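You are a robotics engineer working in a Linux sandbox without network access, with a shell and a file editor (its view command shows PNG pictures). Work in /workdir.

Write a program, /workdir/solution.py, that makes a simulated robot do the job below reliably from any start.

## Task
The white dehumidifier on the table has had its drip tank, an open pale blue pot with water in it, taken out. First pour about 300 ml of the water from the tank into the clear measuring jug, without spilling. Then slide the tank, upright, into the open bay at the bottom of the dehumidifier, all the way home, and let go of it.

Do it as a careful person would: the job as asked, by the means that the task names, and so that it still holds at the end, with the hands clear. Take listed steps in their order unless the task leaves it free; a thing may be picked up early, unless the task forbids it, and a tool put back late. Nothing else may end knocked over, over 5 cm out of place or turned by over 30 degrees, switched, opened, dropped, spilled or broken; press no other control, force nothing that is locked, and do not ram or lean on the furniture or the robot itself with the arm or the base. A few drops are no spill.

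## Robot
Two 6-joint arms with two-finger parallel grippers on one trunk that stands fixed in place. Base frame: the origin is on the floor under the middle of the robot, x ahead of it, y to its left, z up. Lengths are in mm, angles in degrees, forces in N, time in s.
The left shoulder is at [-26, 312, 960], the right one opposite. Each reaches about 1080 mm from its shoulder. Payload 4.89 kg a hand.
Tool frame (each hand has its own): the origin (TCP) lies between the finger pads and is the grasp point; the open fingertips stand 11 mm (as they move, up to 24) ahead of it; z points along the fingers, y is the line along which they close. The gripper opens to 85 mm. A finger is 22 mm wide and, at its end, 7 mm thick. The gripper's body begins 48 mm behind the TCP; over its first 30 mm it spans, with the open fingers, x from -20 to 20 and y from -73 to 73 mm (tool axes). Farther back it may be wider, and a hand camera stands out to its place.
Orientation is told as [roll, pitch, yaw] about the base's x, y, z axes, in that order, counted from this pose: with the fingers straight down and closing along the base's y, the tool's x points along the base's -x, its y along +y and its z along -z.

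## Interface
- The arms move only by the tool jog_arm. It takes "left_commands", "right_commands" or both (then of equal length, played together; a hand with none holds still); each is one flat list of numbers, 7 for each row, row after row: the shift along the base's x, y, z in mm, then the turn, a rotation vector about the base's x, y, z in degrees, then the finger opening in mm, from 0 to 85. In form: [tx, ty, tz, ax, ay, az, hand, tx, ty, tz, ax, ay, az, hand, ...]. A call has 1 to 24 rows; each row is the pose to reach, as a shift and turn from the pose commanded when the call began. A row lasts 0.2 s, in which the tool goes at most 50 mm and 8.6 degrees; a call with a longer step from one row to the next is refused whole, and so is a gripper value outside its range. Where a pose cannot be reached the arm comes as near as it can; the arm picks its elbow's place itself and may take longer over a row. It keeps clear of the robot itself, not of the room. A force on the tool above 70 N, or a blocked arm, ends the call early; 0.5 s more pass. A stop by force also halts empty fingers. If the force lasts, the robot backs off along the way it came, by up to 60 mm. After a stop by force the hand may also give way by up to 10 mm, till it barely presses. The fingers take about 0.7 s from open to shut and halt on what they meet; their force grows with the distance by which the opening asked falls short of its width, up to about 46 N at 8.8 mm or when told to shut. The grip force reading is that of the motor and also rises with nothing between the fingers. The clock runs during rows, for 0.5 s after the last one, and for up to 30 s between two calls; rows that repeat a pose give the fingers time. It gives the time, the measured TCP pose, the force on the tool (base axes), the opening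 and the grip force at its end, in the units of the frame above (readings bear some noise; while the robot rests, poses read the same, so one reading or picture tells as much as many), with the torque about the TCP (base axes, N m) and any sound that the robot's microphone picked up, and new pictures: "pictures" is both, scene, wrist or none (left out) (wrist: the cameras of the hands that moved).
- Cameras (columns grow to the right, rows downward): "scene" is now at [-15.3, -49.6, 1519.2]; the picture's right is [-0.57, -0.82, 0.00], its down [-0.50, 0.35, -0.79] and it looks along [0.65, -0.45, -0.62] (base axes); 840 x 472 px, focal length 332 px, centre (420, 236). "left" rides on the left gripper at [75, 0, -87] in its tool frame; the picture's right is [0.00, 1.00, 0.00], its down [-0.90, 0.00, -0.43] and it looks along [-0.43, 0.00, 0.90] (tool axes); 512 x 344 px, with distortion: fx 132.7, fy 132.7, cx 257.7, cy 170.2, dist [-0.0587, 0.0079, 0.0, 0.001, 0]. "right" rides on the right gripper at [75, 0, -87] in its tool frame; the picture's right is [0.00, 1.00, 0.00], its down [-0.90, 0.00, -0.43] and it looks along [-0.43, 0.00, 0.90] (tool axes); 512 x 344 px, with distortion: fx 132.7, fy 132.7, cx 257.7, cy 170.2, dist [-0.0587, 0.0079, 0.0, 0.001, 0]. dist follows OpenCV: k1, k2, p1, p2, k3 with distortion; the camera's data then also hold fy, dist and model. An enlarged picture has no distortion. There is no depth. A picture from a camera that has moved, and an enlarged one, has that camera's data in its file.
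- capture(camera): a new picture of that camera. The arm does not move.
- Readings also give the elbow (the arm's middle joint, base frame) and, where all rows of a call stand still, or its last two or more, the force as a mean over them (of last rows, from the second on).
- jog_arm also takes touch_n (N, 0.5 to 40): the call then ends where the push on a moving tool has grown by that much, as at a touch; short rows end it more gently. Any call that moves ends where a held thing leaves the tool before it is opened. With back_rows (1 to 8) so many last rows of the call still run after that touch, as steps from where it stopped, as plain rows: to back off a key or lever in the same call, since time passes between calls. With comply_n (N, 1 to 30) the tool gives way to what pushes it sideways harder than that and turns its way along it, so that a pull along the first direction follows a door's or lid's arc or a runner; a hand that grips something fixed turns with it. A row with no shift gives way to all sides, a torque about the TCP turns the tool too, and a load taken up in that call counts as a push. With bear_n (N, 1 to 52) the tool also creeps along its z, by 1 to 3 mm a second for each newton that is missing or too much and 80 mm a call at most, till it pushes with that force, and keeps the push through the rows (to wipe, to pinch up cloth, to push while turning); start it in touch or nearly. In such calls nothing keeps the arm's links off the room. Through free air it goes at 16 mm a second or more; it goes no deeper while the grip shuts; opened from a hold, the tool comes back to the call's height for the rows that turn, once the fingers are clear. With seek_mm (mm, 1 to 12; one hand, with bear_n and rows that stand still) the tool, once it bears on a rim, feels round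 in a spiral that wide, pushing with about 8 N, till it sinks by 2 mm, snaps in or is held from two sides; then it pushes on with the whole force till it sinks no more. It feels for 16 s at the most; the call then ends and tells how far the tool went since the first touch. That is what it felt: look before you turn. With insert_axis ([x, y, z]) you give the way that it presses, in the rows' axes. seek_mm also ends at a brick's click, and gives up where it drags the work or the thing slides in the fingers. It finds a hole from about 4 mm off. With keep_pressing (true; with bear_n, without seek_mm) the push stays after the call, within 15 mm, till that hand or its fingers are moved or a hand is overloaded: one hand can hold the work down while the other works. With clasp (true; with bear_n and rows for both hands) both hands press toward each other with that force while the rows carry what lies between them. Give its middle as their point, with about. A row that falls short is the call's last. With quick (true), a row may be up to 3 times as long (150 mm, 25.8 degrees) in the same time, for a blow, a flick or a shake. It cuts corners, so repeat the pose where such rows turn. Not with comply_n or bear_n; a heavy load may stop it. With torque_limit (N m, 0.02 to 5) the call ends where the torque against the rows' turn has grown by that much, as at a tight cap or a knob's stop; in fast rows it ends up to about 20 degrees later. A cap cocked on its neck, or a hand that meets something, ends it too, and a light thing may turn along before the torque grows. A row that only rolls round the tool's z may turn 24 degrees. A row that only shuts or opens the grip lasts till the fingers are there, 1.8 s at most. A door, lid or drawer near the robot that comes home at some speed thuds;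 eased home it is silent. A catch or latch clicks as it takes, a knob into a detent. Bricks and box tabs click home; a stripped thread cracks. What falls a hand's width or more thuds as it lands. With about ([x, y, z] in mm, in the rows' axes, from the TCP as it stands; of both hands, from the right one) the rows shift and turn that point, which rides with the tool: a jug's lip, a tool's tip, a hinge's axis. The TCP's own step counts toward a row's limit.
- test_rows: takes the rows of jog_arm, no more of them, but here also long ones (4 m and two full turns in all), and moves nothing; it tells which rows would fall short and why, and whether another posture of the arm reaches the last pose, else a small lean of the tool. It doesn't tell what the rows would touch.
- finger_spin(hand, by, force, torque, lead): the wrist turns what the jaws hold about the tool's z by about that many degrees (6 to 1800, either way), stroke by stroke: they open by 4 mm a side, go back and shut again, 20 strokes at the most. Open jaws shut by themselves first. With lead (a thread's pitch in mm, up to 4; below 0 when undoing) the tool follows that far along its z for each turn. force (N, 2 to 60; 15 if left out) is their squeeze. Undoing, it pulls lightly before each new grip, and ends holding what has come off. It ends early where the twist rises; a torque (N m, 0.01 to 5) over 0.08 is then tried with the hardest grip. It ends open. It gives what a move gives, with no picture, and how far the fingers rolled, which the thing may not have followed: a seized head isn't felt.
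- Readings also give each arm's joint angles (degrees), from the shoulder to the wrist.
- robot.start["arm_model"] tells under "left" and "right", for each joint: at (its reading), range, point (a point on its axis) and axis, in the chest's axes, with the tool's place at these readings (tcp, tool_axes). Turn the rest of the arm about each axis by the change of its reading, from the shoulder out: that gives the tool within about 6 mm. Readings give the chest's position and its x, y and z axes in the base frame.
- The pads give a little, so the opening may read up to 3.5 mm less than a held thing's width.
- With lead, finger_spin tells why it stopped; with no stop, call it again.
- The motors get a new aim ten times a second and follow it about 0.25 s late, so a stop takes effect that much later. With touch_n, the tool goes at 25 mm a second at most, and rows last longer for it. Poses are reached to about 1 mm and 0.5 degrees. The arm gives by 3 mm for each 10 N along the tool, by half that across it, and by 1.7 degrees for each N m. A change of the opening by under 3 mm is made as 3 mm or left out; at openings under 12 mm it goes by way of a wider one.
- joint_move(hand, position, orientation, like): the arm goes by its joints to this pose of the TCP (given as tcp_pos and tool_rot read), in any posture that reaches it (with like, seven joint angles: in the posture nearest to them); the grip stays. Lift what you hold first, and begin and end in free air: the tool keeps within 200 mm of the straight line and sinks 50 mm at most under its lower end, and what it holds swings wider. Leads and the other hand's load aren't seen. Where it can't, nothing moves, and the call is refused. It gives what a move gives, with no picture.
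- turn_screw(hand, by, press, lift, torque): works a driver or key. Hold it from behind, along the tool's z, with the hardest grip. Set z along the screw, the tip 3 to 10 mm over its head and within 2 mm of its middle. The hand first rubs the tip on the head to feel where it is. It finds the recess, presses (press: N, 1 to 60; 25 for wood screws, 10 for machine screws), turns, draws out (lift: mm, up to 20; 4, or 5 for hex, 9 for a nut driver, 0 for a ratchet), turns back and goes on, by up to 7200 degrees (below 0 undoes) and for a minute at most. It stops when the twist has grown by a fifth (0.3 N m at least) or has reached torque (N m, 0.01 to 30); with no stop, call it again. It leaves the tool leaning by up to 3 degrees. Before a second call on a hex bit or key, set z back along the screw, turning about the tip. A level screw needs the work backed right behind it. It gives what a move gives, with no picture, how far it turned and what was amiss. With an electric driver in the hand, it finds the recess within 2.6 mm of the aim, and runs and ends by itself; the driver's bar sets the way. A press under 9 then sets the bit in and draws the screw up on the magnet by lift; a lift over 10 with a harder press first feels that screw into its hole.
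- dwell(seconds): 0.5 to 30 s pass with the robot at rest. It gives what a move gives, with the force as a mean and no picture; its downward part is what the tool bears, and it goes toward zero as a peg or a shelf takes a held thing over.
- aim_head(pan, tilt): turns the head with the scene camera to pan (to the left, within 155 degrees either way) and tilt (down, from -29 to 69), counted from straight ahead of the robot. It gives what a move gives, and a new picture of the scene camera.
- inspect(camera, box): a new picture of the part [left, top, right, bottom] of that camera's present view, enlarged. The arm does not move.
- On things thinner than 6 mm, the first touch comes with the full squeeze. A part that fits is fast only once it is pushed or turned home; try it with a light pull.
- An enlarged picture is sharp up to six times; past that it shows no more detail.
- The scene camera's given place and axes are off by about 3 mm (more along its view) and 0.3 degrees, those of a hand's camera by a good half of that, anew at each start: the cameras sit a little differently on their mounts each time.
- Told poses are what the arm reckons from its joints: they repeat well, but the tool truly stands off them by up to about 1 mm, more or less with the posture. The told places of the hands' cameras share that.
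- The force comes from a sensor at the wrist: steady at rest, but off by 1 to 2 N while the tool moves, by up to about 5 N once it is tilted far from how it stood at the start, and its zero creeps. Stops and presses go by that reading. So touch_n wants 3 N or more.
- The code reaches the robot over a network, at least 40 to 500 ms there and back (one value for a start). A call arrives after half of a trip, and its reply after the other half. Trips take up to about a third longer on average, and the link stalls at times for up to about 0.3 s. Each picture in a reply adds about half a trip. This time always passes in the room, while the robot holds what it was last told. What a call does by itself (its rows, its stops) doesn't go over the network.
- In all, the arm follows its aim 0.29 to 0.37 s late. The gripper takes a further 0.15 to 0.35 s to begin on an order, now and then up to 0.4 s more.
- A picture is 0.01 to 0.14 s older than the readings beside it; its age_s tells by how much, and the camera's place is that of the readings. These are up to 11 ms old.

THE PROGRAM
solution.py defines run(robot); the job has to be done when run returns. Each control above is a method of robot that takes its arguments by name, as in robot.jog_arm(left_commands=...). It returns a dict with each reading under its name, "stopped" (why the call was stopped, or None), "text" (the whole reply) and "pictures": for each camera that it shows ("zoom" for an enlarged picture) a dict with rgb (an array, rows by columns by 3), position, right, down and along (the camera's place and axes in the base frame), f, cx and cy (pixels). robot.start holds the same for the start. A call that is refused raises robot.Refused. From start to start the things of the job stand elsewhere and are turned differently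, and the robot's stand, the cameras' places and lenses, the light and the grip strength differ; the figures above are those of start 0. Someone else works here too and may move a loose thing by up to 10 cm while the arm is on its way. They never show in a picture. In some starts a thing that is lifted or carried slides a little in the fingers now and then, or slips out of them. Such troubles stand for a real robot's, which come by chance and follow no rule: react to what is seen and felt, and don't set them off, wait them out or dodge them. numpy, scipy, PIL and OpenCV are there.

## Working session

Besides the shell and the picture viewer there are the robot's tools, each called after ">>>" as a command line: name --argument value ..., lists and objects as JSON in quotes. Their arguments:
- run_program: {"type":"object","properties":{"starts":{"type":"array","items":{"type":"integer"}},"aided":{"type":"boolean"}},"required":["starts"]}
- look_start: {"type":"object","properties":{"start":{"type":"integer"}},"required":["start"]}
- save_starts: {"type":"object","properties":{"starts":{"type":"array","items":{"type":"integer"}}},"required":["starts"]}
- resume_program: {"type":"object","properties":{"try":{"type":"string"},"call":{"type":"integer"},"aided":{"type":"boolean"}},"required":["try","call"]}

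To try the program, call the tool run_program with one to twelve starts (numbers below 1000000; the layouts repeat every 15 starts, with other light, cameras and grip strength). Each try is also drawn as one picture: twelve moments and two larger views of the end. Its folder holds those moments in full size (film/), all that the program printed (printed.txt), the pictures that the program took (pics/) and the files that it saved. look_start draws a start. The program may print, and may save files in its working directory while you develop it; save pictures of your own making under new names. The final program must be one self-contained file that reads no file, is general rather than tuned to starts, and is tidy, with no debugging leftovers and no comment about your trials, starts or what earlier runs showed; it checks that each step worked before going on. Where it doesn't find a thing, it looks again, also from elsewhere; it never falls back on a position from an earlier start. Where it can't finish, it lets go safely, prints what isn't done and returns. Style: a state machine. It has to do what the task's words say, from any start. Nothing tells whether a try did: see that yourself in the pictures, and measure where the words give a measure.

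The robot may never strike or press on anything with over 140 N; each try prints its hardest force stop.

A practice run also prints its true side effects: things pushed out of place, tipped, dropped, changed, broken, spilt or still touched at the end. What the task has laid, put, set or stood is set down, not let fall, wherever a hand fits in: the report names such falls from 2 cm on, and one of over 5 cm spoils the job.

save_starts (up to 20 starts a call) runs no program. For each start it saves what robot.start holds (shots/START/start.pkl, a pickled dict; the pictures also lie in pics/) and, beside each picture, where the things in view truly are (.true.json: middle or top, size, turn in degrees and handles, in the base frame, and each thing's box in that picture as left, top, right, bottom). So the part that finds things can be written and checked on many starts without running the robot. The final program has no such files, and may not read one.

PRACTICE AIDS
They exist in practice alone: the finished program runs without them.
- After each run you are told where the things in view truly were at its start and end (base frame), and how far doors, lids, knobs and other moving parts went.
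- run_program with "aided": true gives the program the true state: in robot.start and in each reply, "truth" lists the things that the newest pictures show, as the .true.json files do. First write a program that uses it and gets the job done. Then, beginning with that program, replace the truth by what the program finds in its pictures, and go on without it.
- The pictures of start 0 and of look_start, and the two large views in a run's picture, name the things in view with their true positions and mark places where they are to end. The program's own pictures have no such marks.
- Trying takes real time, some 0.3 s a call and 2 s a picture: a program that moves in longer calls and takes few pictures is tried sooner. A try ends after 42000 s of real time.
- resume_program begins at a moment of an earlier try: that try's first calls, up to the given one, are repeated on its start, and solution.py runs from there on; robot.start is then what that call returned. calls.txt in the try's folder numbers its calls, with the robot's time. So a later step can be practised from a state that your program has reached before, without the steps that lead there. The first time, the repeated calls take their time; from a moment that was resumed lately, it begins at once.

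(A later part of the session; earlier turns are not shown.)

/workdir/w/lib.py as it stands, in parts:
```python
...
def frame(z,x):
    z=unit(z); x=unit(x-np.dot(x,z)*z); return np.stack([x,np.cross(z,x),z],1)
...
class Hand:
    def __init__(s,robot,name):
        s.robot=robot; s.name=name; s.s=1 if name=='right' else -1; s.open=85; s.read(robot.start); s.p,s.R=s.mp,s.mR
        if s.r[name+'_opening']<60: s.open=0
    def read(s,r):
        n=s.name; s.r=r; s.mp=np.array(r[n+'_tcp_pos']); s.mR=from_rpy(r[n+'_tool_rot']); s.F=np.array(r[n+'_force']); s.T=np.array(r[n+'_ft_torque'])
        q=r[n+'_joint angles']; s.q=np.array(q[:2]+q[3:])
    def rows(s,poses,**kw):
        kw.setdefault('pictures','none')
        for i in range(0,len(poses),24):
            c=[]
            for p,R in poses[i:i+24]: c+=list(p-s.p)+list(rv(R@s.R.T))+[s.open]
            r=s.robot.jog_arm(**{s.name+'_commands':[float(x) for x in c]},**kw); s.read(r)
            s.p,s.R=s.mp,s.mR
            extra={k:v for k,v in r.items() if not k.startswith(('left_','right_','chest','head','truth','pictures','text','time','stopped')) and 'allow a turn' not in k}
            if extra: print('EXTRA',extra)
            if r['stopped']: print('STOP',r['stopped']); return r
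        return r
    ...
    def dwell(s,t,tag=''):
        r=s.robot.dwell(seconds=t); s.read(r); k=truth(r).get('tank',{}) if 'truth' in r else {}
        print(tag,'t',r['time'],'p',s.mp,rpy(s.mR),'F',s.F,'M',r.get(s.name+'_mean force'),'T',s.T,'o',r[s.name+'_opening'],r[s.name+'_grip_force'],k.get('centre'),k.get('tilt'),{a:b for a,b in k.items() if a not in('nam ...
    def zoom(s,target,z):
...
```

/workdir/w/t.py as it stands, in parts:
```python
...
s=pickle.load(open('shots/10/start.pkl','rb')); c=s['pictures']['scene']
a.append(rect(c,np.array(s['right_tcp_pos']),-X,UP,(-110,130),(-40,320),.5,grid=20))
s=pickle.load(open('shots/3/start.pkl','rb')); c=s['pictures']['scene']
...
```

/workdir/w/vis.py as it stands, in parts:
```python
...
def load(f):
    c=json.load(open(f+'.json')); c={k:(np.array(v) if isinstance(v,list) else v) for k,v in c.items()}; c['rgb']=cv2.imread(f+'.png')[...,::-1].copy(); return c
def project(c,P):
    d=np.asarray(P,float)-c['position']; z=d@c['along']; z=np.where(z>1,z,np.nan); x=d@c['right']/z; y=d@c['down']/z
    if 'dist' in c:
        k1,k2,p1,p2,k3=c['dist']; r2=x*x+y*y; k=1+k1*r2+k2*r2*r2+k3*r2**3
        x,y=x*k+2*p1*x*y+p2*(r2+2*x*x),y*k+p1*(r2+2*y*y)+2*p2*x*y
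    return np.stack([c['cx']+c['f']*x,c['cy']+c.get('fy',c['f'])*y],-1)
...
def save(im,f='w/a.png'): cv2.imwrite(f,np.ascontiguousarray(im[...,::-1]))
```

View /workdir/w/a.png

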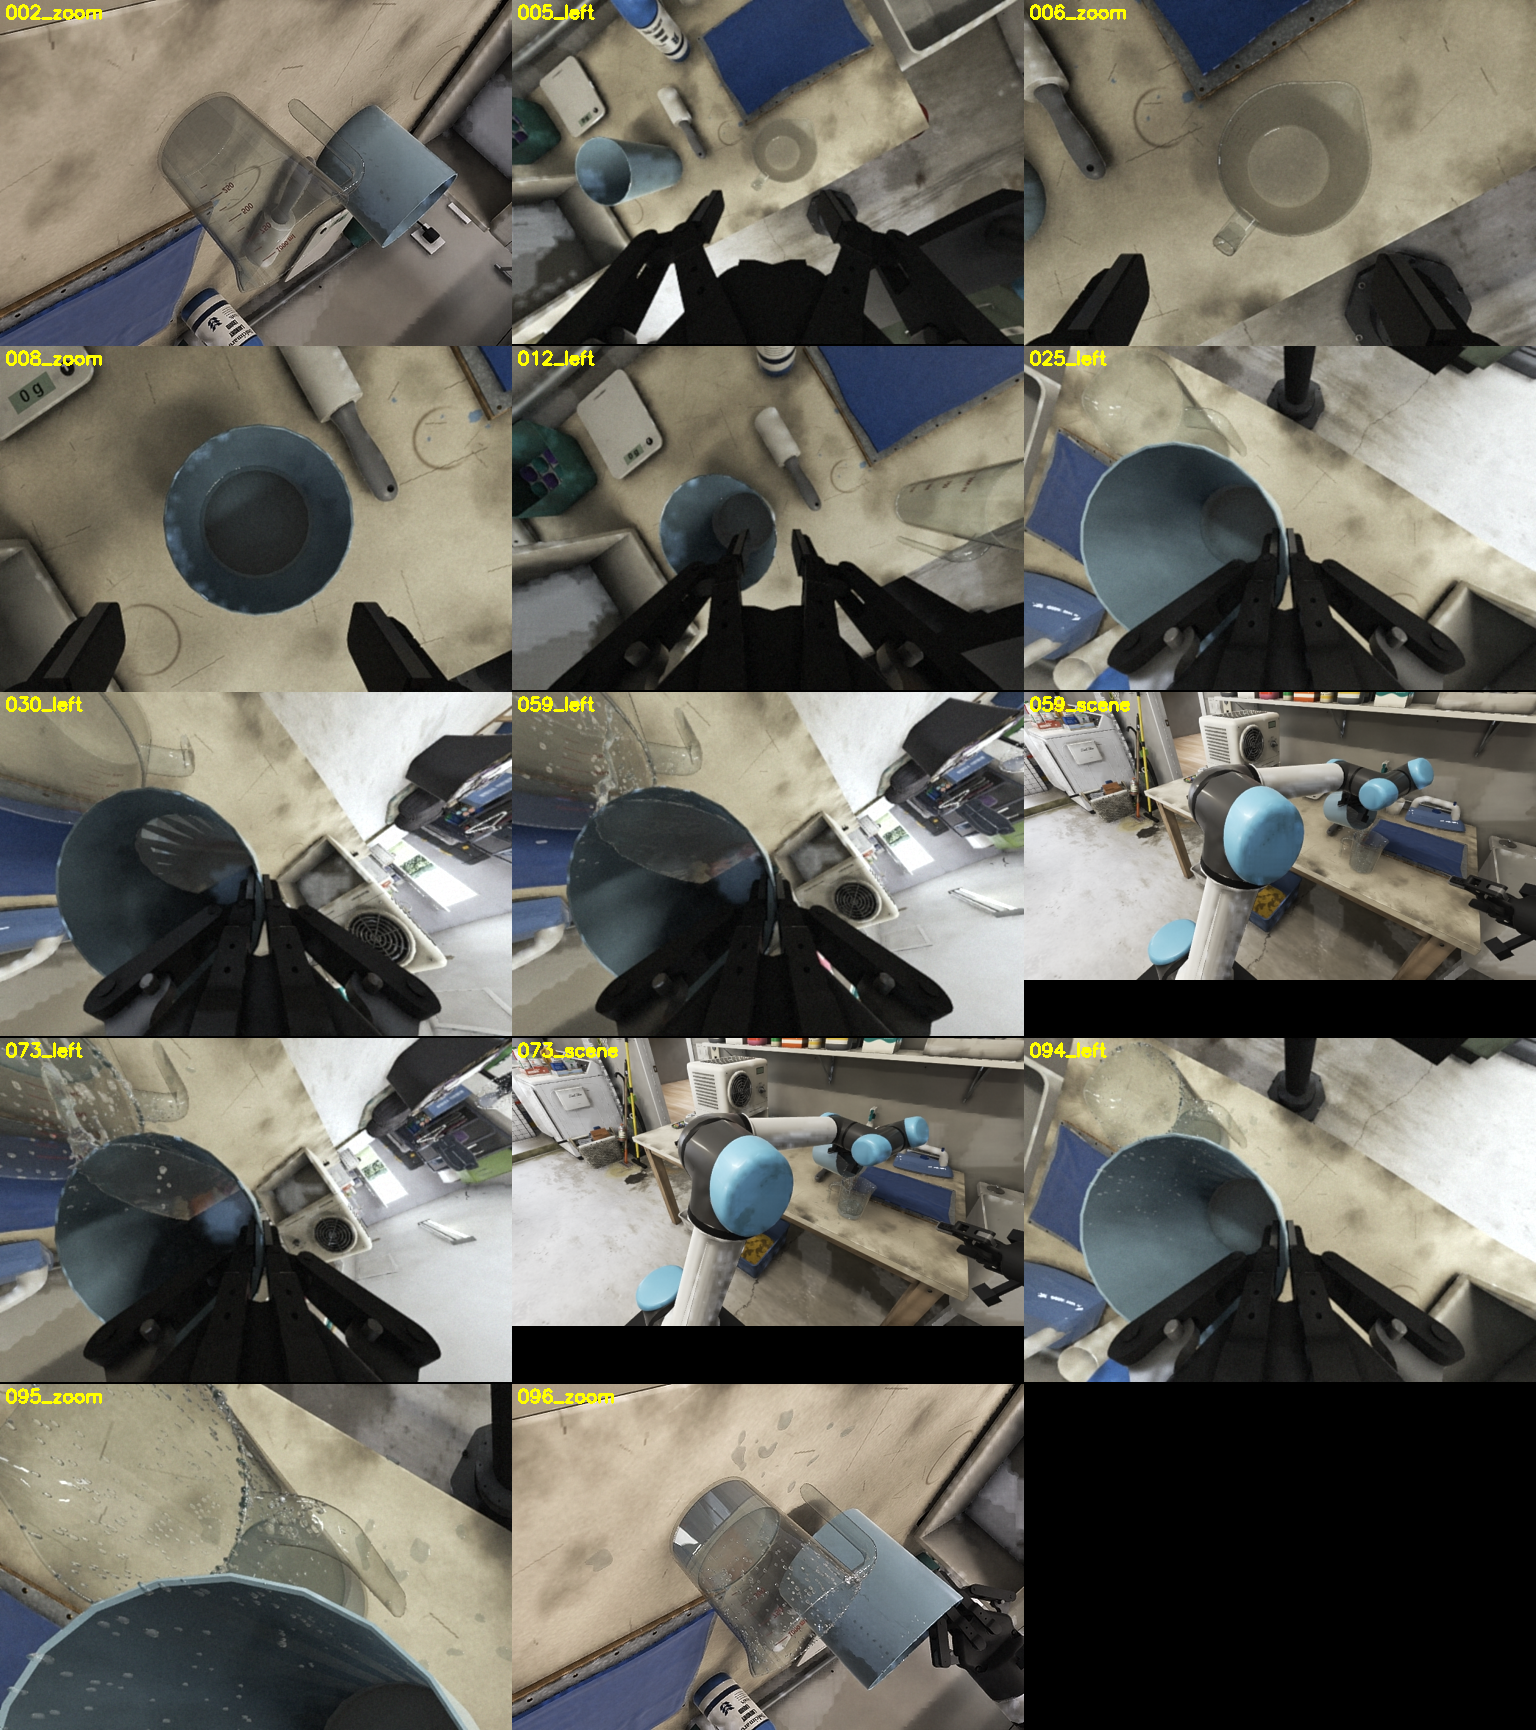

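```bash
mkdir -p /workdir/w/src && cd /workdir/w/src && cat > a_base.py <<'E'
"""Pour 300 ml from the dehumidifier's tank into the measuring jug, then slide the tank home.

The hand cameras find the tank, the jug and the dehumidifier. One hand pinches the tank's wall,
pours by weight, stands the tank in the mouth of the bay and pushes it to the back wall.
Lengths are in mm, angles in degrees, forces in N; poses are 4 x 4 matrices in the base frame.
"""
import itertools

import cv2
import numpy as np
from scipy.ndimage import map_coordinates
from scipy.spatial.transform import Rotation, Slerp

X, Y, Z = np.eye(3)

# The tank's frame lies in the middle of its rim, with x toward the place where it is pinched.
TANK_RIM, TANK_FOOT, TANK_HEIGHT, TANK_TAPER = 74.5, 66.5, 160.0, 3.0
TANK_WEIGHT = 1.2

# The jug's frame lies in the middle of its rim, with x toward the handle.
JUG_RIM, JUG_FOOT, JUG_HEIGHT, JUG_SPOUT, JUG_HANDLE = 59.5, 51.5, 145.0, 77.0, 96.0

# The bay's frame lies on the table under the middle of the bay, with x out of its mouth.
BAY_DEPTH, BAY_WIDTH, BAY_FLOOR, BAY_CEILING = 85.0, 160.0, 30.0, 250.0
CASE_BACK, CASE_WIDTH, CASE_TOP = -155.0, 170.0, 500.0
CASE_BOXES = np.array([
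    [[CASE_BACK, -CASE_WIDTH, BAY_CEILING], [BAY_DEPTH, CASE_WIDTH, CASE_TOP]],
    [[CASE_BACK, -CASE_WIDTH, 0], [BAY_DEPTH, CASE_WIDTH, BAY_FLOOR]],
    [[CASE_BACK, -CASE_WIDTH, 0], [BAY_DEPTH, -BAY_WIDTH, CASE_TOP]],
    [[CASE_BACK, BAY_WIDTH, 0], [BAY_DEPTH, CASE_WIDTH, CASE_TOP]],
    [[CASE_BACK, -CASE_WIDTH, 0], [-BAY_DEPTH, CASE_WIDTH, CASE_TOP]],
    [[0, -160, 300], [103, 20, 480]],       # fan grille
    [[0, 60, 335], [115, 120, 395]],        # dial
])

WANTED_ML = 300.0
ML_PER_N = 1000 / 9.81
CARRY_HEIGHT = 70.0


class Trouble(Exception):
    """A step did not work; the state machine decides how to go on."""


# ---------------------------------------------------------------------------------- geometry

def unit(v):
    v = np.asarray(v, float)
    return v / np.maximum(np.linalg.norm(v, axis=-1, keepdims=True), 1e-9)


def vectors(*parts):
    return np.stack(np.broadcast_arrays(*parts), -1).astype(float)


def combinations(*choices):
    """Every combination of the choices, as one flat array for each of them."""
    return [grid.ravel() for grid in np.meshgrid(*choices, indexing="ij")]


def shift(offset):
    offset = np.asarray(offset, float)
    pose = np.tile(np.eye(4), offset.shape[:-1] + (1, 1))
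    pose[..., :3, 3] = offset
    return pose


def turn(axis, degrees):
    angle = np.radians(np.asarray(degrees, float))[..., None, None]
    cross = np.zeros((4, 4))
    cross[:3, :3] = np.cross(np.eye(3), axis)
    return np.eye(4) + np.sin(angle) * cross + (1 - np.cos(angle)) * (cross @ cross)


def place(pose):
    return pose[..., :3, 3]


def apply(pose, points):
    return points @ np.swapaxes(pose[..., :3, :3], -1, -2) + place(pose)[..., None, :]


def bearing(v):
    return np.degrees(np.arctan2(v[..., 1], v[..., 0]))


def heading(degrees):
    return vectors(np.cos(np.radians(degrees)), np.sin(np.radians(degrees)), 0)


def wrap(degrees):
    return (degrees + 180) % 360 - 180


def length(v):
    return np.linalg.norm(v, axis=-1)


def angle_between(a, b):
    """The angle by which two poses are turned against each other."""
    trace = np.sum(a[..., :3, :3] * b[..., :3, :3], (-1, -2))
    return np.degrees(np.arccos(np.clip((trace - 1) / 2, -1, 1)))


def tilt_of(pose):
    return np.degrees(np.arccos(np.clip(pose[..., 2, 2], -1, 1)))


def ring(radius, z, count):
    return radius * heading(np.arange(count) * 360 / count) + z * Z


# -------------------------------------------------------------------------------------- arms

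JOINT_RANGE = np.array([[-170, -70, 8, -60, 22, -172], [170, 110, 155, 265, 152, 172]], float)
CAMERA = np.array([75.0, 0.0, -87.0])
LINK_RADII = np.array([65] * 5 + [62, 52, 48, 48, 48, 62, 52, 62, 52, 62], float)
TANK_POINTS = np.vstack([ring(TANK_RIM, 0, 12), ring(71, -80, 12), ring(TANK_FOOT, -TANK_HEIGHT, 12)])


def hand_balls(opening):
    """Balls (x, y, z, radius) in the tool's frame that cover the hand; the finger pads come first."""
    half, reach = opening / 2 + 4, 13 - opening * 0.14
    balls = [[0, s * half, z, 11] for z in (reach, reach - 16) for s in (1, -1)]
    balls += [[0, s * y, z, r] for s in (1, -1) for y, z, r in (
        (half + 8, -28, 14), (40 + opening * 0.16, -48, 20), (43 + opening * 0.13, -68, 20), (38, -90, 20))]
    balls += [[0, 0, -z, 39] for z in (85, 110, 135, 160, 190)]
    return np.array(balls + [[79, 0, -97, 25], [50, 0, -105, 20], [-38, 0, -97, 25]], float)


class Arm:
    """One arm: its kinematics, its latest readings and its moves."""

    def __init__(self, robot, name):
        self.robot, self.name = robot, name
        self.side = 1 if name == "right" else -1
        self.pan = np.array([60.0, -420.0 * self.side, 960.0])
        self.flange = np.eye(4)
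        self.flange[:3, :3] = [[-1, 0, 0], [0, 0, self.side], [0, self.side, 0]]
        self.read(robot.start)
        self.asked_opening = 85.0 if self.opening > 60 else 0.0

    def read(self, reply):
        self.pose = shift(reply[self.name + "_tcp_pos"])
        rotation = Rotation.from_euler("xyz", reply[self.name + "_tool_rot"], degrees=True)
        self.pose[:3, :3] = rotation.as_matrix() @ np.diag([-1.0, 1.0, -1.0])
        self.joints = np.delete(reply[self.name + "_joint angles"], 2)
        self.opening = reply[self.name + "_opening"]
        self.load = -reply.get(self.name + "_mean force", reply[self.name + "_force"])[2]
        self.time = reply["time"]

    def forward(self, q):
        """The tool's pose and points along the links at these joint angles."""
        s = self.side
        shoulder = shift(self.pan) @ turn(Z, s * q[..., 0]) @ turn(Y, q[..., 1])
        elbow = shoulder @ shift([0, 7 * s, 425]) @ turn(Y, q[..., 2])
        wrist = elbow @ shift([0, 0, 392]) @ turn(Y, -q[..., 3])
        tool = (wrist @ shift([100, 127 * s, 0]) @ turn(X, -s * q[..., 4]) @ turn(Y, q[..., 5])
                @ self.flange @ shift([0, 0, 242]))
        links = [apply(shoulder, vectors(0, 138 * s, np.linspace(0, 425, 5))),
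                 apply(elbow, vectors(0, 0, np.linspace(0, 392, 6)[:5])),
                 apply(wrist, vectors([0, 0, 0, 50, 100], s * np.array([0, 63, 127, 127, 127]), 0))]
        return tool, np.concatenate(links, -2)

    def inverse(self, pose):
        """Joint angles for these poses with the elbow up, and the degrees left to the nearest limit."""
        s = self.side
        wrist = place(pose) - 242 * pose[..., :3, 2] - self.pan
        out = np.sqrt(np.maximum(wrist[..., 0] ** 2 + wrist[..., 1] ** 2 - 134 ** 2, 0))
        pan = bearing(wrist) - np.degrees(np.arctan2(134 * s, out))
        m = turn(Z, -pan) @ pose @ self.flange.T
        pitch = np.arctan2(-s * m[..., 0, 1], -s * m[..., 2, 1])
        x, z = out - 100 * np.cos(pitch), wrist[..., 2] + 100 * np.sin(pitch)
        cosine = np.clip((x * x + z * z - 425 ** 2 - 392 ** 2) / (2 * 425 * 392), -1, 1)
        elbow = np.arccos(cosine)
        lift = np.arctan2(x, z) - np.arctan2(392 * np.sin(elbow), 425 + 392 * cosine)
        q = np.degrees(vectors(s * np.radians(pan), lift, elbow, lift + elbow - pitch,
                               np.arccos(np.clip(m[..., 1, 1], -1, 1)),
                               np.arctan2(-s * m[..., 1, 0], s * m[..., 1, 2])))
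        middle = JOINT_RANGE.mean(0)
        q = middle + wrap(q - middle)
        slack = np.minimum(q - JOINT_RANGE[0], JOINT_RANGE[1] - q).min(-1)
        return q, np.minimum(slack, (out - 110) / 4)

    def balls(self, q, opening):
        """Centres and radii of balls that cover the arm and its hand."""
        tool, links = self.forward(q)
        hand = hand_balls(opening)
        return np.concatenate([links, apply(tool, hand[:, :3])], -2), np.append(LINK_RADII, hand[:, 3])

    def rows(self, poses, **options):
        """Plays one call of rows; returns why it was stopped, if it was."""
        turns = Rotation.from_matrix(poses[:, :3, :3] @ self.pose[:3, :3].T).as_rotvec(degrees=True)
        table = np.column_stack([place(poses) - place(self.pose), turns, [self.asked_opening] * len(poses)])
        reply = self.robot.jog_arm(**{self.name + "_commands": table.ravel().tolist()}, pictures="none", **options)
        self.read(reply)
        return reply["stopped"]

    def follow(self, path, mm=40.0, degrees=7.0, touch=None):
        """Moves through the poses, at most so far a row. With touch, returns whether it touched."""
        path = np.concatenate([self.pose[None], np.reshape(path, (-1, 4, 4))])
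        steps = np.maximum(length(np.diff(place(path), axis=0)) / mm, angle_between(path[1:], path[:-1]) / degrees)
        along = np.append(0, np.cumsum(steps + 1e-6))
        marks = np.linspace(0, along[-1], int(np.ceil(along[-1])) + 1)[1:]
        poses = shift(vectors(*[np.interp(marks, along, column) for column in place(path).T]))
        poses[:, :3, :3] = Slerp(along, Rotation.from_matrix(path[:, :3, :3]))(marks).as_matrix()
        for part in np.array_split(poses, -(-len(poses) // 24)):
            stopped = self.rows(part, **({"touch_n": touch} if touch else {}))
            if stopped and touch:
                return True
            if stopped:
                raise Trouble(f"the {self.name} arm was stopped: {stopped}")
            if length(place(part[-1]) - place(self.pose)) > 7 or angle_between(part[-1], self.pose) > 2.5:
                raise Trouble(f"the {self.name} arm fell short of its aim")
        return False

    def grip(self, opening):
        self.asked_opening = opening
        self.rows(self.pose[None])

    def rest(self, seconds):
        self.read(self.robot.dwell(seconds=seconds))

    def weigh(self, pose, count):
        """The mean load at a pose. The sensor settles anew after each move, so the hand bobs in between."""
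        loads = []
        for _ in range(count):
            if self.rows(np.array([shift(6 * Z) @ pose] + [pose] * 7)):
                raise Trouble("weighing was cut short")
            loads.append(self.load)
        return float(np.mean(loads))


# ------------------------------------------------------------------------------------- room

def box_distance(points, low, high):
    excess = np.abs(points - (low + high) / 2) - (high - low) / 2
    return length(np.maximum(excess, 0)) + np.minimum(excess.max(-1), 0)


def post_distance(points, top, radius):
    """Distance to an upright cylinder that reaches from far below up to the point top."""
    aside, above = length(points[..., :2] - top[:2]) - radius, points[..., 2] - top[2]
    return np.hypot(np.maximum(aside, 0), np.maximum(above, 0)) + np.minimum(np.maximum(aside, above), 0)


class Room:
    """What is known of the things on the table, and how far the robot stays from them."""

    def __init__(self, arms):
        self.arms = arms
        self.tank = None        # middle of the tank's rim where it last stood
        self.jug = None         # pose of the jug
        self.bay = None         # pose of the bay

    @property
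    def table(self):
        return self.tank[2] - TANK_HEIGHT if self.bay is None else self.bay[2, 3]

    def in_bay_frame(self, points):
        return (points - place(self.bay)) @ self.bay[:3, :3]

    def distance(self, points, clutter):
        """Distance to the table and to what stands on it; clutter is the height left to unknown things."""
        if self.bay is None:
            return np.minimum(680 - length(points[..., :2]), points[..., 2] - 1130)
        local = self.in_bay_frame(points)
        back = -np.sign(self.in_bay_frame(np.zeros(3))[1])
        depth = max(250, back * self.in_bay_frame(self.tank)[1] + 170)
        parts = [local[..., 2] - clutter, depth - back * local[..., 1]]
        parts += [box_distance(local, low, high) for low, high in CASE_BOXES]
        if self.jug is None:
            parts.append(local[..., 2] - 220)
        return np.min(parts, 0)

    def clearance(self, arm, q, opening, hold=None, low=False, ignore=()):
        """The least gap between the arm, with the tank if it holds it, and everything else."""
        points, radii = arm.balls(q, opening)
        count = len(LINK_RADII)
        margins = np.where(np.arange(len(radii)) < count, 15.0, 0.0)
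        clutter = np.where((margins == 0) & low, 0.0, 55.0)
        if hold is not None:
            tank = apply(arm.forward(q)[0] @ np.linalg.inv(hold), TANK_POINTS)
            points = np.concatenate([points, tank], -2)
            radii, margins = np.pad(radii, (0, len(TANK_POINTS))), np.pad(margins, (0, len(TANK_POINTS)))
            clutter = np.append(clutter, [-100.0 if low else 40.0] * len(TANK_POINTS))
        points, radii, margins, clutter, own = points[..., 2:, :], radii[2:], margins[2:], clutter[2:], points
        gaps = np.minimum(self.distance(points, clutter), post_distance(points, np.array([-40, 0, 1650]), 110))
        if self.jug is not None:
            near = post_distance(points, place(self.jug), JUG_HANDLE + 10)
            if "jug" in ignore:
                near[..., -len(TANK_POINTS):] = np.inf
            gaps = np.minimum(gaps, near)
        if hold is None and self.tank is not None and "tank" not in ignore:
            gaps = np.minimum(gaps, post_distance(points, self.tank, TANK_RIM + 5))
        other = next(a for a in self.arms if a is not arm)
        centres, sizes = other.balls(other.joints, 85)
        for centre, size in zip(centres[2:count:2], sizes[2:count:2]):
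            gaps = np.minimum(gaps, length(points - centre) - size - 35)
        gaps = np.minimum(gaps, length(points - apply(other.pose, -80 * Z[None])[0]) - 130)
        gaps = (gaps - radii - margins).min(-1)
        front, front_radii = points[..., count - 2:, :], radii[count - 2:]
        for k in range(9):
            gaps = np.minimum(gaps, (length(front - own[..., k, None, :]) - front_radii).min(-1) - LINK_RADII[k])
        return np.minimum(gaps, (post_distance(front, arm.pan + 70 * Z, 90) - front_radii).min(-1))

    def rate(self, arm, paths, opening, **options):
        """For each path of tool poses: its least clearance, its least joint slack and its joint angles."""
        q, slack = arm.inverse(paths)
        slack = slack.min(-1)
        slack[np.abs(np.diff(q, axis=-2)).max((-1, -2), initial=0) > 60] = -1
        gap = np.full(slack.shape, -np.inf)
        usable = np.flatnonzero(slack > 0)
        for part in np.array_split(usable, 1 + len(usable) * paths.shape[1] // 4000):
            if len(part):
                gap[part] = self.clearance(arm, q[part], opening, **options).min(-1)
        return gap, slack, q
E
cat > /workdir/w/t1.py <<'E'
import sys,json,pickle,time; sys.path.insert(0,'w/src')
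exec(open('w/src/a_base.py').read())
np.set_printoptions(precision=1,suppress=True,linewidth=170)
class Rb: pass
def setup(i):
    r=Rb(); r.start=pickle.load(open(f'shots/{i}/start.pkl','rb')); T={}
    for c in ('scene','left','right'):
        for t in json.load(open(f'shots/{i}/pics/000_{c}.true.json'))['things']: T[t['name'].split()[-1]]=t
    return r,T
if __name__=='__main__':
  for i in (0,11):
    r,T=setup(i)
    for n in('left','right'):
        a=Arm(r,n); print(place(a.forward(a.joints)[0])-place(a.pose),angle_between(a.forward(a.joints)[0],a.pose),a.inverse(a.pose),a.joints, a.forward(a.joints)[1][4:6], r.start[n+'_elbow'])
E
cd /workdir; python3 w/t1.py; grep -h -i "bay" runs/013_start11/*.txt | head; ls runs/013_start11; cat shots/9/pics/000_scene.true.json
```

```text
[-0.3 -0.  -0.3] 0.13242373166936783 (array([38.5,  6. , 70. , 76.1, 90.1, 38.6]), np.float64(61.937662151262316)) [38.5  6.  70.  76.  90.1 38.5] [[   8.9  284.3 1382.7]
 [  90.4  386.9 1382.7]] [90.1, 387.0, 1383.0]
[-0.4 -0.4  0. ] 0.002468235838031535 (array([ -0.8, -19.2,  83.5,  64.3,  90.1,  -0.9]), np.float64(50.73898385805609)) [ -0.9 -19.3  83.5  64.3  90.1  -1. ] [[ -78.3 -279.8 1361.1]
 [ -80.3 -410.8 1361.1]] [-80.1, -410.9, 1361.2]
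[ 0.1  0.5 -0.4] 0.10000000000019954 (array([-26.3, -22.6,  83.1,  60.4,  90. , -26.3]), np.float64(41.834262814282525)) [-26.4 -22.6  83.1  60.4  90.  -26.4] [[ -24.9  223.8 1352.4]
 [ -83.2  341.1 1352.4]] [-82.9, 340.9, 1352.0]
[0.1 0.1 0. ] 0.10000000000019954 (array([40.4,  8.6, 67. , 75.6, 90. , 40.5]), np.float64(59.03409057435249)) [40.4  8.6 67.  75.6 90.  40.4] [[  19.  -273.7 1380.2]
 [ 103.9 -373.5 1380.2]] [103.9, -374.0, 1380.0]
calls.txt
film
film.png
pics
printed.txt
solution.py
{"time_s": 0.0, "things": [{"name": "dehumidifier tank", "centre": [278.0, 1098.0, 960.0], "size": [150.0, 146.0, 160.0], "yaw": -15.0, "tilt": 0, "foot_top_z": [880.0, 1040.0], "box": [408, 157, 443, 206]}, {"name": "measuring jug", "centre": [200.0, 742.0, 952.0], "size": [173.0, 120.0, 145.0], "yaw": 145.0, "tilt": 0, "foot_top_z": [880.0, 1025.0], "handles": [[134.0, 788.0, 960.0]], "box": [411, 208, 465, 249]}]}
```

```bash
cd /workdir; cat > w/t2.py <<'E'
exec(open('w/t1.py').read().split("if __name__")[0])
def bay_pose(b): return shift([b['top'][0],b['top'][1],880])@turn(Z,b['yaw']-90)
def layout(i):
    r,T=setup(i)
    if 'bay' in T: B=bay_pose(T['bay'])
    else:
        R=turn(Z,-45); B=shift(-R[:3,:3]@np.array([865,-850,-880.]))@R
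    return r,T,B
if __name__=='__main__':
    exec(open('w/vis.py').read())
    r,T,B=layout(9); c=load('shots/9/pics/000_scene'); im=c['rgb']
    for lo,hi in CASE_BOXES[:2]:
        for p in itertools.product(*zip(lo,hi)):
            uv=project(c,apply(B,np.array([p]))[0]); cv2.circle(im,tuple(int(x) for x in uv),2,(255,0,0),-1)
    save(cv2.resize(im,None,fx=2,fy=2))
E
python3 w/t2.py
```

```text
(no output)
```

View /workdir/w/a.png

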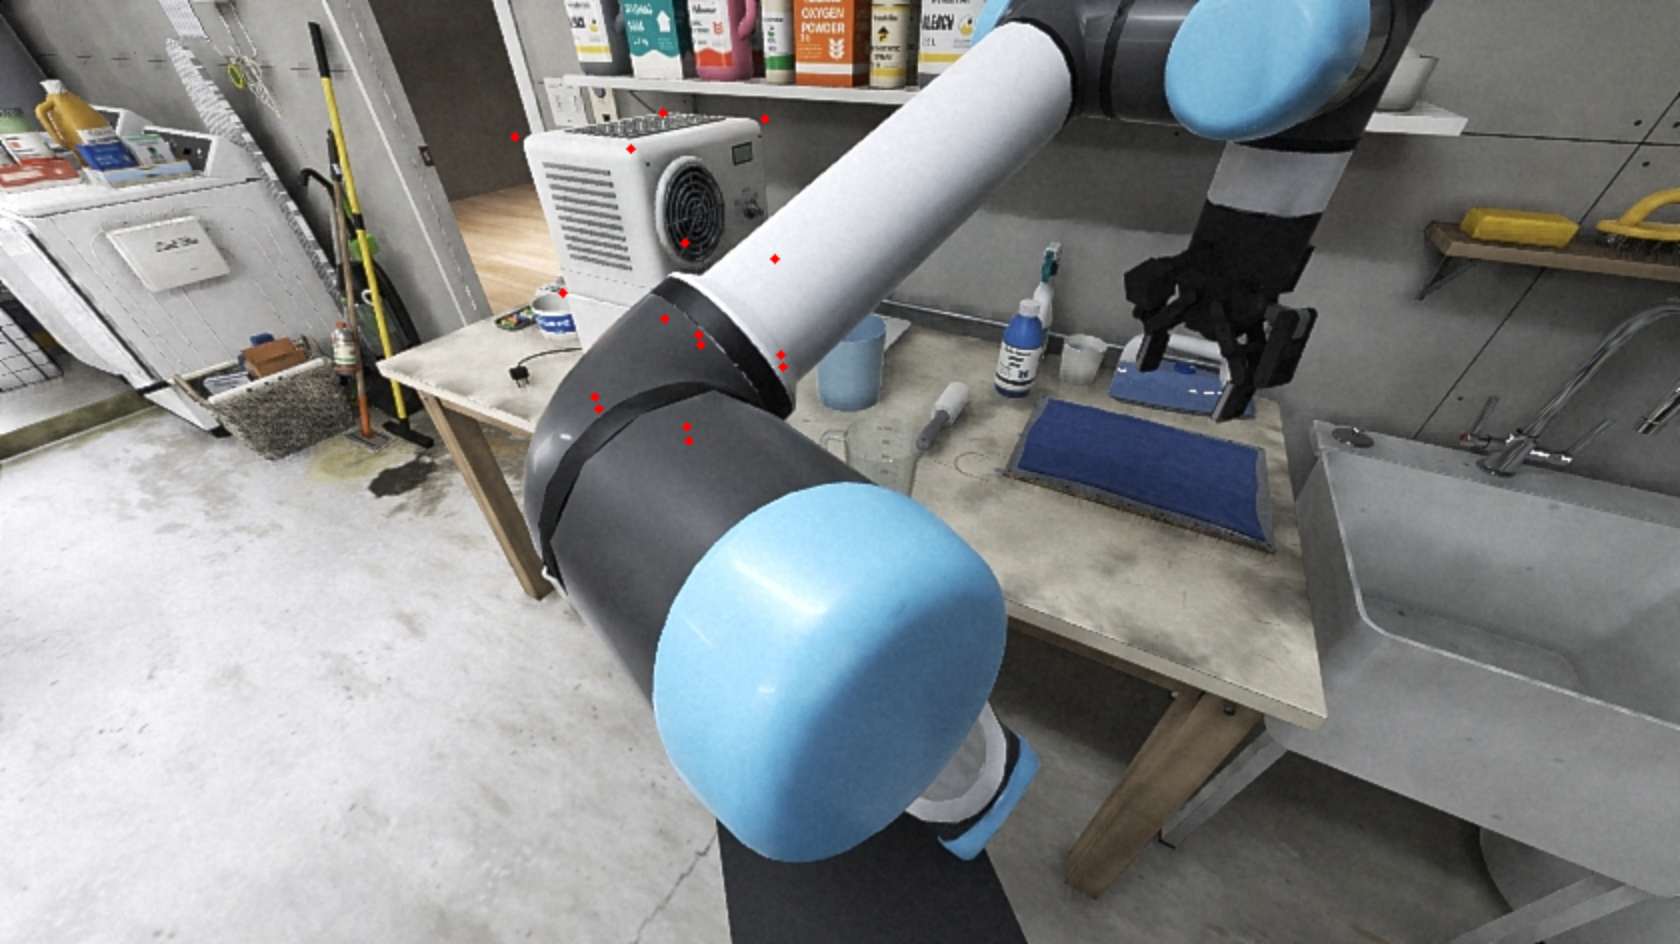

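```bash
cd /workdir; sed -i 's/\[865,-850,-880.\]/[865,-900,-880.]/' w/t2.py; cat > w/t3.py <<'E'
exec(open('w/t2.py').read().split("if __name__=='__main__':\n    exec")[0])
def pinch(lean,hand,depth=25):
    wall=shift([TANK_RIM-1,0,0])@turn(Y,TANK_TAPER)@shift(-depth*Z)
    return wall@turn(X,hand*lean)@turn(Z,-hand*90)@turn(Y,180)
def park(a):
    a.joints=np.array([-40,-20,70,80,90,0.]); a.pose=a.forward(a.joints)[0]
if __name__=='__main__':
  print(pinch(20,1),pinch(20,-1))
  for i in range(15):
    r,T,B=layout(i); arms=[Arm(r,'left'),Arm(r,'right')]; room=Room(arms)
    room.bay=B; room.tank=np.array(T['tank']['centre'])+80*Z; room.jug=shift(np.array(T['jug']['centre'])+73*Z)
    arm=min(arms,key=lambda a:length(a.pan-room.tank)); park([a for a in arms if a is not arm][0])
    s=f'{i:2} {arm.name[0]} {length((arm.pan-room.tank)[:2]):4.0f} {length((arm.pan-apply(B,np.array([[57.,0,0]]))[0])[:2]):4.0f} |'
    for lean in (20,25,30):
      for hand in (1,-1):
        H=pinch(lean,hand)
        psi=np.arange(0,360,5.); P=shift(room.tank)@turn(Z,psi)@H
        g,sl,q=room.rate(arm,np.stack([shift(70*Z)@P,P],1),40,ignore=('tank',)); n=(g>10).sum()
        u,psi=combinations(np.arange(30,131,2.5),np.arange(-180,180,4.))
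        P=B@shift(vectors(u,0,30+160+8))@turn(Z,psi)@H
        g,sl,q=room.rate(arm,P[:,None],0,hold=H,low=True); ok=g>7.5
        k=np.argmin(np.where(ok,u-.01*sl,999))
        s+=f' {lean}{"+-"[hand<0]} n{n:2} '+(f'u{u[k]:4.0f} p{psi[k]:4.0f} s{sl[k]:2.0f}' if ok.any() else '      --       ')+'|'
    print(s)
E
python3 w/t3.py
```

```text
[[  0.    1.   -0.   72.2]
 [  0.9   0.    0.3   0. ]
 [  0.3  -0.1  -0.9 -25. ]
 [  0.    0.    0.    1. ]] [[  0.   -1.   -0.   72.2]
 [ -0.9   0.   -0.3   0. ]
 [  0.3   0.1  -0.9 -25. ]
 [  0.    0.    0.    1. ]]
 0 r  923 1002 | 20+ n17 u  80 p  24 s 1| 20- n14 u 110 p -44 s 3| 25+ n19 u  68 p  28 s 9| 25- n15 u 102 p -44 s 1| 30+ n20 u  62 p  32 s 8| 30- n17 u  98 p -48 s12|
 1 r  702  987 | 20+ n69 u  75 p  28 s 7| 20- n69 u 108 p -44 s 8| 25+ n59 u  68 p  28 s 8| 25- n62 u 100 p -44 s 5| 30+ n54 u  62 p  32 s 4| 30- n56 u  95 p -44 s 4|
 2 r  837 1002 | 20+ n33 u  80 p  24 s 1| 20- n32 u 110 p -44 s 3| 25+ n33 u  68 p  28 s 9| 25- n33 u 102 p -44 s 1| 30+ n33 u  62 p  32 s 8| 30- n32 u  98 p -48 s12|
 3 r  846  977 | 20+ n31 u  75 p  28 s 3| 20- n31 u 108 p -44 s 8| 25+ n31 u  68 p  28 s 3| 25- n31 u 100 p -44 s 4| 30+ n31 u  65 p  24 s 8| 30- n31 u  95 p -44 s 0|
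 4 r  745  837 | 20+ n32 u  75 p  28 s 2| 20- n32 u  85 p -28 s47| 25+ n30 u  68 p  28 s 2| 25- n29 u  80 p -28 s45| 30+ n28 u  65 p  24 s 7| 30- n28 u  75 p -24 s38|
 5 r  825 1002 | 20+ n31 u  80 p  24 s 1| 20- n28 u 110 p -44 s 3| 25+ n32 u  68 p  28 s 9| 25- n28 u 102 p -44 s 1| 30+ n31 u  62 p  32 s 8| 30- n28 u  98 p -48 s12|
 6 r  636  837 | 20+ n43 u  75 p  28 s 2| 20- n44 u  85 p -28 s47| 25+ n42 u  68 p  28 s 2| 25- n42 u  80 p -28 s45| 30+ n42 u  65 p  24 s 7| 30- n42 u  75 p -24 s38|
 7 r  900 1002 | 20+ n21 u  80 p  24 s 1| 20- n20 u 110 p -44 s 3| 25+ n22 u  68 p  28 s 9| 25- n22 u 102 p -44 s 1| 30+ n24 u  62 p  32 s 8| 30- n22 u  98 p -48 s12|
 8 r  761  960 | 20+ n40 u  75 p  28 s10| 20- n39 u  90 p -32 s 5| 25+ n39 u  68 p  28 s10| 25- n36 u  88 p -32 s 1| 30+ n37 u  62 p  32 s 6| 30- n36 u  85 p -36 s10|
 9 l  712  788 | 20+ n34 u  78 p  24 s18| 20- n34 u  92 p -32 s42| 25+ n31 u  68 p  28 s14| 25- n32 u  85 p -32 s37| 30+ n30 u  62 p  32 s10| 30- n31 u  80 p -32 s32|
10 r  785  918 | 20+ n38 u  75 p  28 s 7| 20- n37 u  85 p -28 s23| 25+ n34 u  68 p  28 s 8| 25- n34 u  80 p -28 s19| 30+ n30 u  62 p  32 s 4| 30- n32 u  75 p -24 s 3|
11 l  829  880 | 20+ n28 u 122 p -12 s34| 20- n25       --       | 25+ n27 u 105 p   0 s22| 25- n25       --       | 30+ n27 u  90 p   8 s14| 30- n25 u 122 p -56 s32|
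12 r  916 1002 | 20+ n18 u  80 p  24 s 1| 20- n18 u 110 p -44 s 3| 25+ n20 u  68 p  28 s 9| 25- n20 u 102 p -44 s 1| 30+ n22 u  62 p  32 s 8| 30- n22 u  98 p -48 s12|
13 r  632  658 | 20+ n28 u  82 p  20 s 2| 20- n27 u  85 p -28 s50| 25+ n26 u  75 p  20 s 3| 25- n27 u  80 p -28 s47| 30+ n25 u  70 p  20 s 3| 30- n25 u  75 p -24 s45|
14 r  766  837 | 20+ n28 u  75 p  28 s 2| 20- n26 u  85 p -28 s47| 25+ n27 u  68 p  28 s 2| 25- n25 u  80 p -28 s45| 30+ n26 u  65 p  24 s 7| 30- n25 u  75 p -24 s38|
```

```bash
cd /workdir; df -h . | tail -1; python3 - <<'E'
exec(open('w/t2.py').read().split("if __name__=='__main__':\n    exec")[0])
np.set_printoptions(precision=3)
for i in list(range(0,30,3))+[39,54]:
    r,T=setup(i)
    for n in ('left','right'):
        a=Arm(r,n); c=r.start['pictures'][n]; R=a.pose[:3,:3]
        print(i,n,c['rgb'].shape,{k:v for k,v in c.items() if k not in('rgb','position','right','down','along','model','file')},(np.array(c['position'])-place(a.pose))@R,np.array(c['along'])@R)
E
cat keep/013/006_zoom.json
```

```text
/dev/vda        252G  1.6G   80G   2% /
0 left (344, 512, 3) {'f': 132.7, 'cx': 257.7, 'cy': 170.2, 'fy': 132.7, 'dist': array([-0.059,  0.008,  0.   ,  0.001,  0.   ]), 'age_s': 0.018} [ 74.948  -1.169 -88.331] [-0.43   0.002  0.903]
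0 right (344, 512, 3) {'f': 132.7, 'cx': 257.7, 'cy': 170.2, 'fy': 132.7, 'dist': array([-0.059,  0.008,  0.   ,  0.001,  0.   ]), 'age_s': 0.017} [ 75.248   0.881 -86.333] [-0.43   0.002  0.903]
3 left (344, 512, 3) {'f': 132.7, 'cx': 257.7, 'cy': 170.2, 'fy': 132.7, 'dist': array([-0.059,  0.008,  0.   ,  0.001,  0.   ]), 'age_s': 0.042} [ 75.1  -1.2 -88.6] [-0.429  0.001  0.903]
3 right (344, 512, 3) {'f': 132.7, 'cx': 257.7, 'cy': 170.2, 'fy': 132.7, 'dist': array([-0.059,  0.008,  0.   ,  0.001,  0.   ]), 'age_s': 0.02} [ 75.246   1.063 -86.231] [-0.429  0.001  0.903]
6 left (344, 512, 3) {'f': 132.7, 'cx': 257.7, 'cy': 170.2, 'fy': 132.7, 'dist': array([-0.059,  0.008,  0.   ,  0.001,  0.   ]), 'age_s': 0.03} [ 75.102  -1.269 -88.5  ] [-0.432  0.001  0.902]
6 right (344, 512, 3) {'f': 132.7, 'cx': 257.7, 'cy': 170.2, 'fy': 132.7, 'dist': array([-0.059,  0.008,  0.   ,  0.001,  0.   ]), 'age_s': 0.048} [ 75.348   0.881 -86.233] [-0.432  0.001  0.902]
9 left (344, 512, 3) {'f': 132.7, 'cx': 257.7, 'cy': 170.2, 'fy': 132.7, 'dist': array([-0.059,  0.008,  0.   ,  0.001,  0.   ]), 'age_s': 0.101} [ 75.2  -1.3 -88.4] [-0.429 -0.     0.903]
9 right (344, 512, 3) {'f': 132.7, 'cx': 257.7, 'cy': 170.2, 'fy': 132.7, 'dist': array([-0.059,  0.008,  0.   ,  0.001,  0.   ]), 'age_s': 0.123} [ 75.5   1.  -86.3] [-0.43  -0.001  0.903]
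12 left (344, 512, 3) {'f': 132.7, 'cx': 257.7, 'cy': 170.2, 'fy': 132.7, 'dist': array([-0.059,  0.008,  0.   ,  0.001,  0.   ]), 'age_s': 0.03} [ 75.402  -1.268 -88.4  ] [-0.431  0.001  0.902]
12 right (344, 512, 3) {'f': 132.7, 'cx': 257.7, 'cy': 170.2, 'fy': 132.7, 'dist': array([-0.059,  0.008,  0.   ,  0.001,  0.   ]), 'age_s': 0.036} [ 74.998   0.931 -86.162] [-0.431 -0.     0.902]
15 left (344, 512, 3) {'f': 132.7, 'cx': 257.7, 'cy': 170.2, 'fy': 132.7, 'dist': array([-0.059,  0.008,  0.   ,  0.001,  0.   ]), 'age_s': 0.051} [ 75.2  -0.9 -88.3] [-0.43  -0.002  0.903]
15 right (344, 512, 3) {'f': 132.7, 'cx': 257.7, 'cy': 170.2, 'fy': 132.7, 'dist': array([-0.059,  0.008,  0.   ,  0.001,  0.   ]), 'age_s': 0.031} [ 75.351   0.968 -86.232] [-0.43  -0.001  0.903]
18 left (344, 512, 3) {'f': 132.7, 'cx': 257.7, 'cy': 170.2, 'fy': 132.7, 'dist': array([-0.059,  0.008,  0.   ,  0.001,  0.   ]), 'age_s': 0.1} [ 75.103  -1.369 -88.7  ] [-0.431 -0.     0.902]
18 right (344, 512, 3) {'f': 132.7, 'cx': 257.7, 'cy': 170.2, 'fy': 132.7, 'dist': array([-0.059,  0.008,  0.   ,  0.001,  0.   ]), 'age_s': 0.107} [ 75.3   0.8 -86.1] [-0.431  0.     0.902]
21 left (344, 512, 3) {'f': 132.7, 'cx': 257.7, 'cy': 170.2, 'fy': 132.7, 'dist': array([-0.059,  0.008,  0.   ,  0.001,  0.   ]), 'age_s': 0.015} [ 75.4    -1.554 -87.997] [-0.43   0.001  0.903]
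21 right (344, 512, 3) {'f': 132.7, 'cx': 257.7, 'cy': 170.2, 'fy': 132.7, 'dist': array([-0.059,  0.008,  0.   ,  0.001,  0.   ]), 'age_s': 0.039} [ 75.198   1.131 -86.3  ] [-0.43   0.001  0.903]
24 left (344, 512, 3) {'f': 132.7, 'cx': 257.7, 'cy': 170.2, 'fy': 132.7, 'dist': array([-0.059,  0.008,  0.   ,  0.001,  0.   ]), 'age_s': 0.101} [ 75.3  -1.2 -88.2] [-0.433  0.     0.901]
24 right (344, 512, 3) {'f': 132.7, 'cx': 257.7, 'cy': 170.2, 'fy': 132.7, 'dist': array([-0.059,  0.008,  0.   ,  0.001,  0.   ]), 'age_s': 0.084} [ 74.954   1.289 -86.329] [-0.432  0.001  0.902]
27 left (344, 512, 3) {'f': 132.7, 'cx': 257.7, 'cy': 170.2, 'fy': 132.7, 'dist': array([-0.059,  0.008,  0.   ,  0.001,  0.   ]), 'age_s': 0.03} [ 75.2    -1.245 -88.702] [-0.429  0.002  0.903]
27 right (344, 512, 3) {'f': 132.7, 'cx': 257.7, 'cy': 170.2, 'fy': 132.7, 'dist': array([-0.059,  0.008,  0.   ,  0.001,  0.   ]), 'age_s': 0.019} [ 75.048   0.981 -86.233] [-0.43   0.003  0.903]
39 left (344, 512, 3) {'f': 132.7, 'cx': 257.7, 'cy': 170.2, 'fy': 132.7, 'dist': array([-0.059,  0.008,  0.   ,  0.001,  0.   ]), 'age_s': 0.04} [ 74.944  -1.331 -88.031] [-0.428  0.     0.904]
39 right (344, 512, 3) {'f': 132.7, 'cx': 257.7, 'cy': 170.2, 'fy': 132.7, 'dist': array([-0.059,  0.008,  0.   ,  0.001,  0.   ]), 'age_s': 0.037} [ 75.351   1.049 -86.271] [-0.43   0.001  0.903]
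54 left (344, 512, 3) {'f': 132.7, 'cx': 257.7, 'cy': 170.2, 'fy': 132.7, 'dist': array([-0.059,  0.008,  0.   ,  0.001,  0.   ]), 'age_s': 0.02} [ 75.2  -1.4 -88.4] [-0.431 -0.003  0.903]
54 right (344, 512, 3) {'f': 132.7, 'cx': 257.7, 'cy': 170.2, 'fy': 132.7, 'dist': array([-0.059,  0.008,  0.   ,  0.001,  0.   ]), 'age_s': 0.046} [ 75.25    0.8   -86.131] [-0.429 -0.002  0.903]
{"position": [721.3, 171.2, 1276.2], "right": [-0.4998, -0.8632, -0.0709], "down": [-0.8649, 0.493, 0.0949], "along": [-0.047, 0.1087, -0.9929], "f": 313.2, "cx": 233.4, "cy": 206.6, "age_s": 0.035}
```

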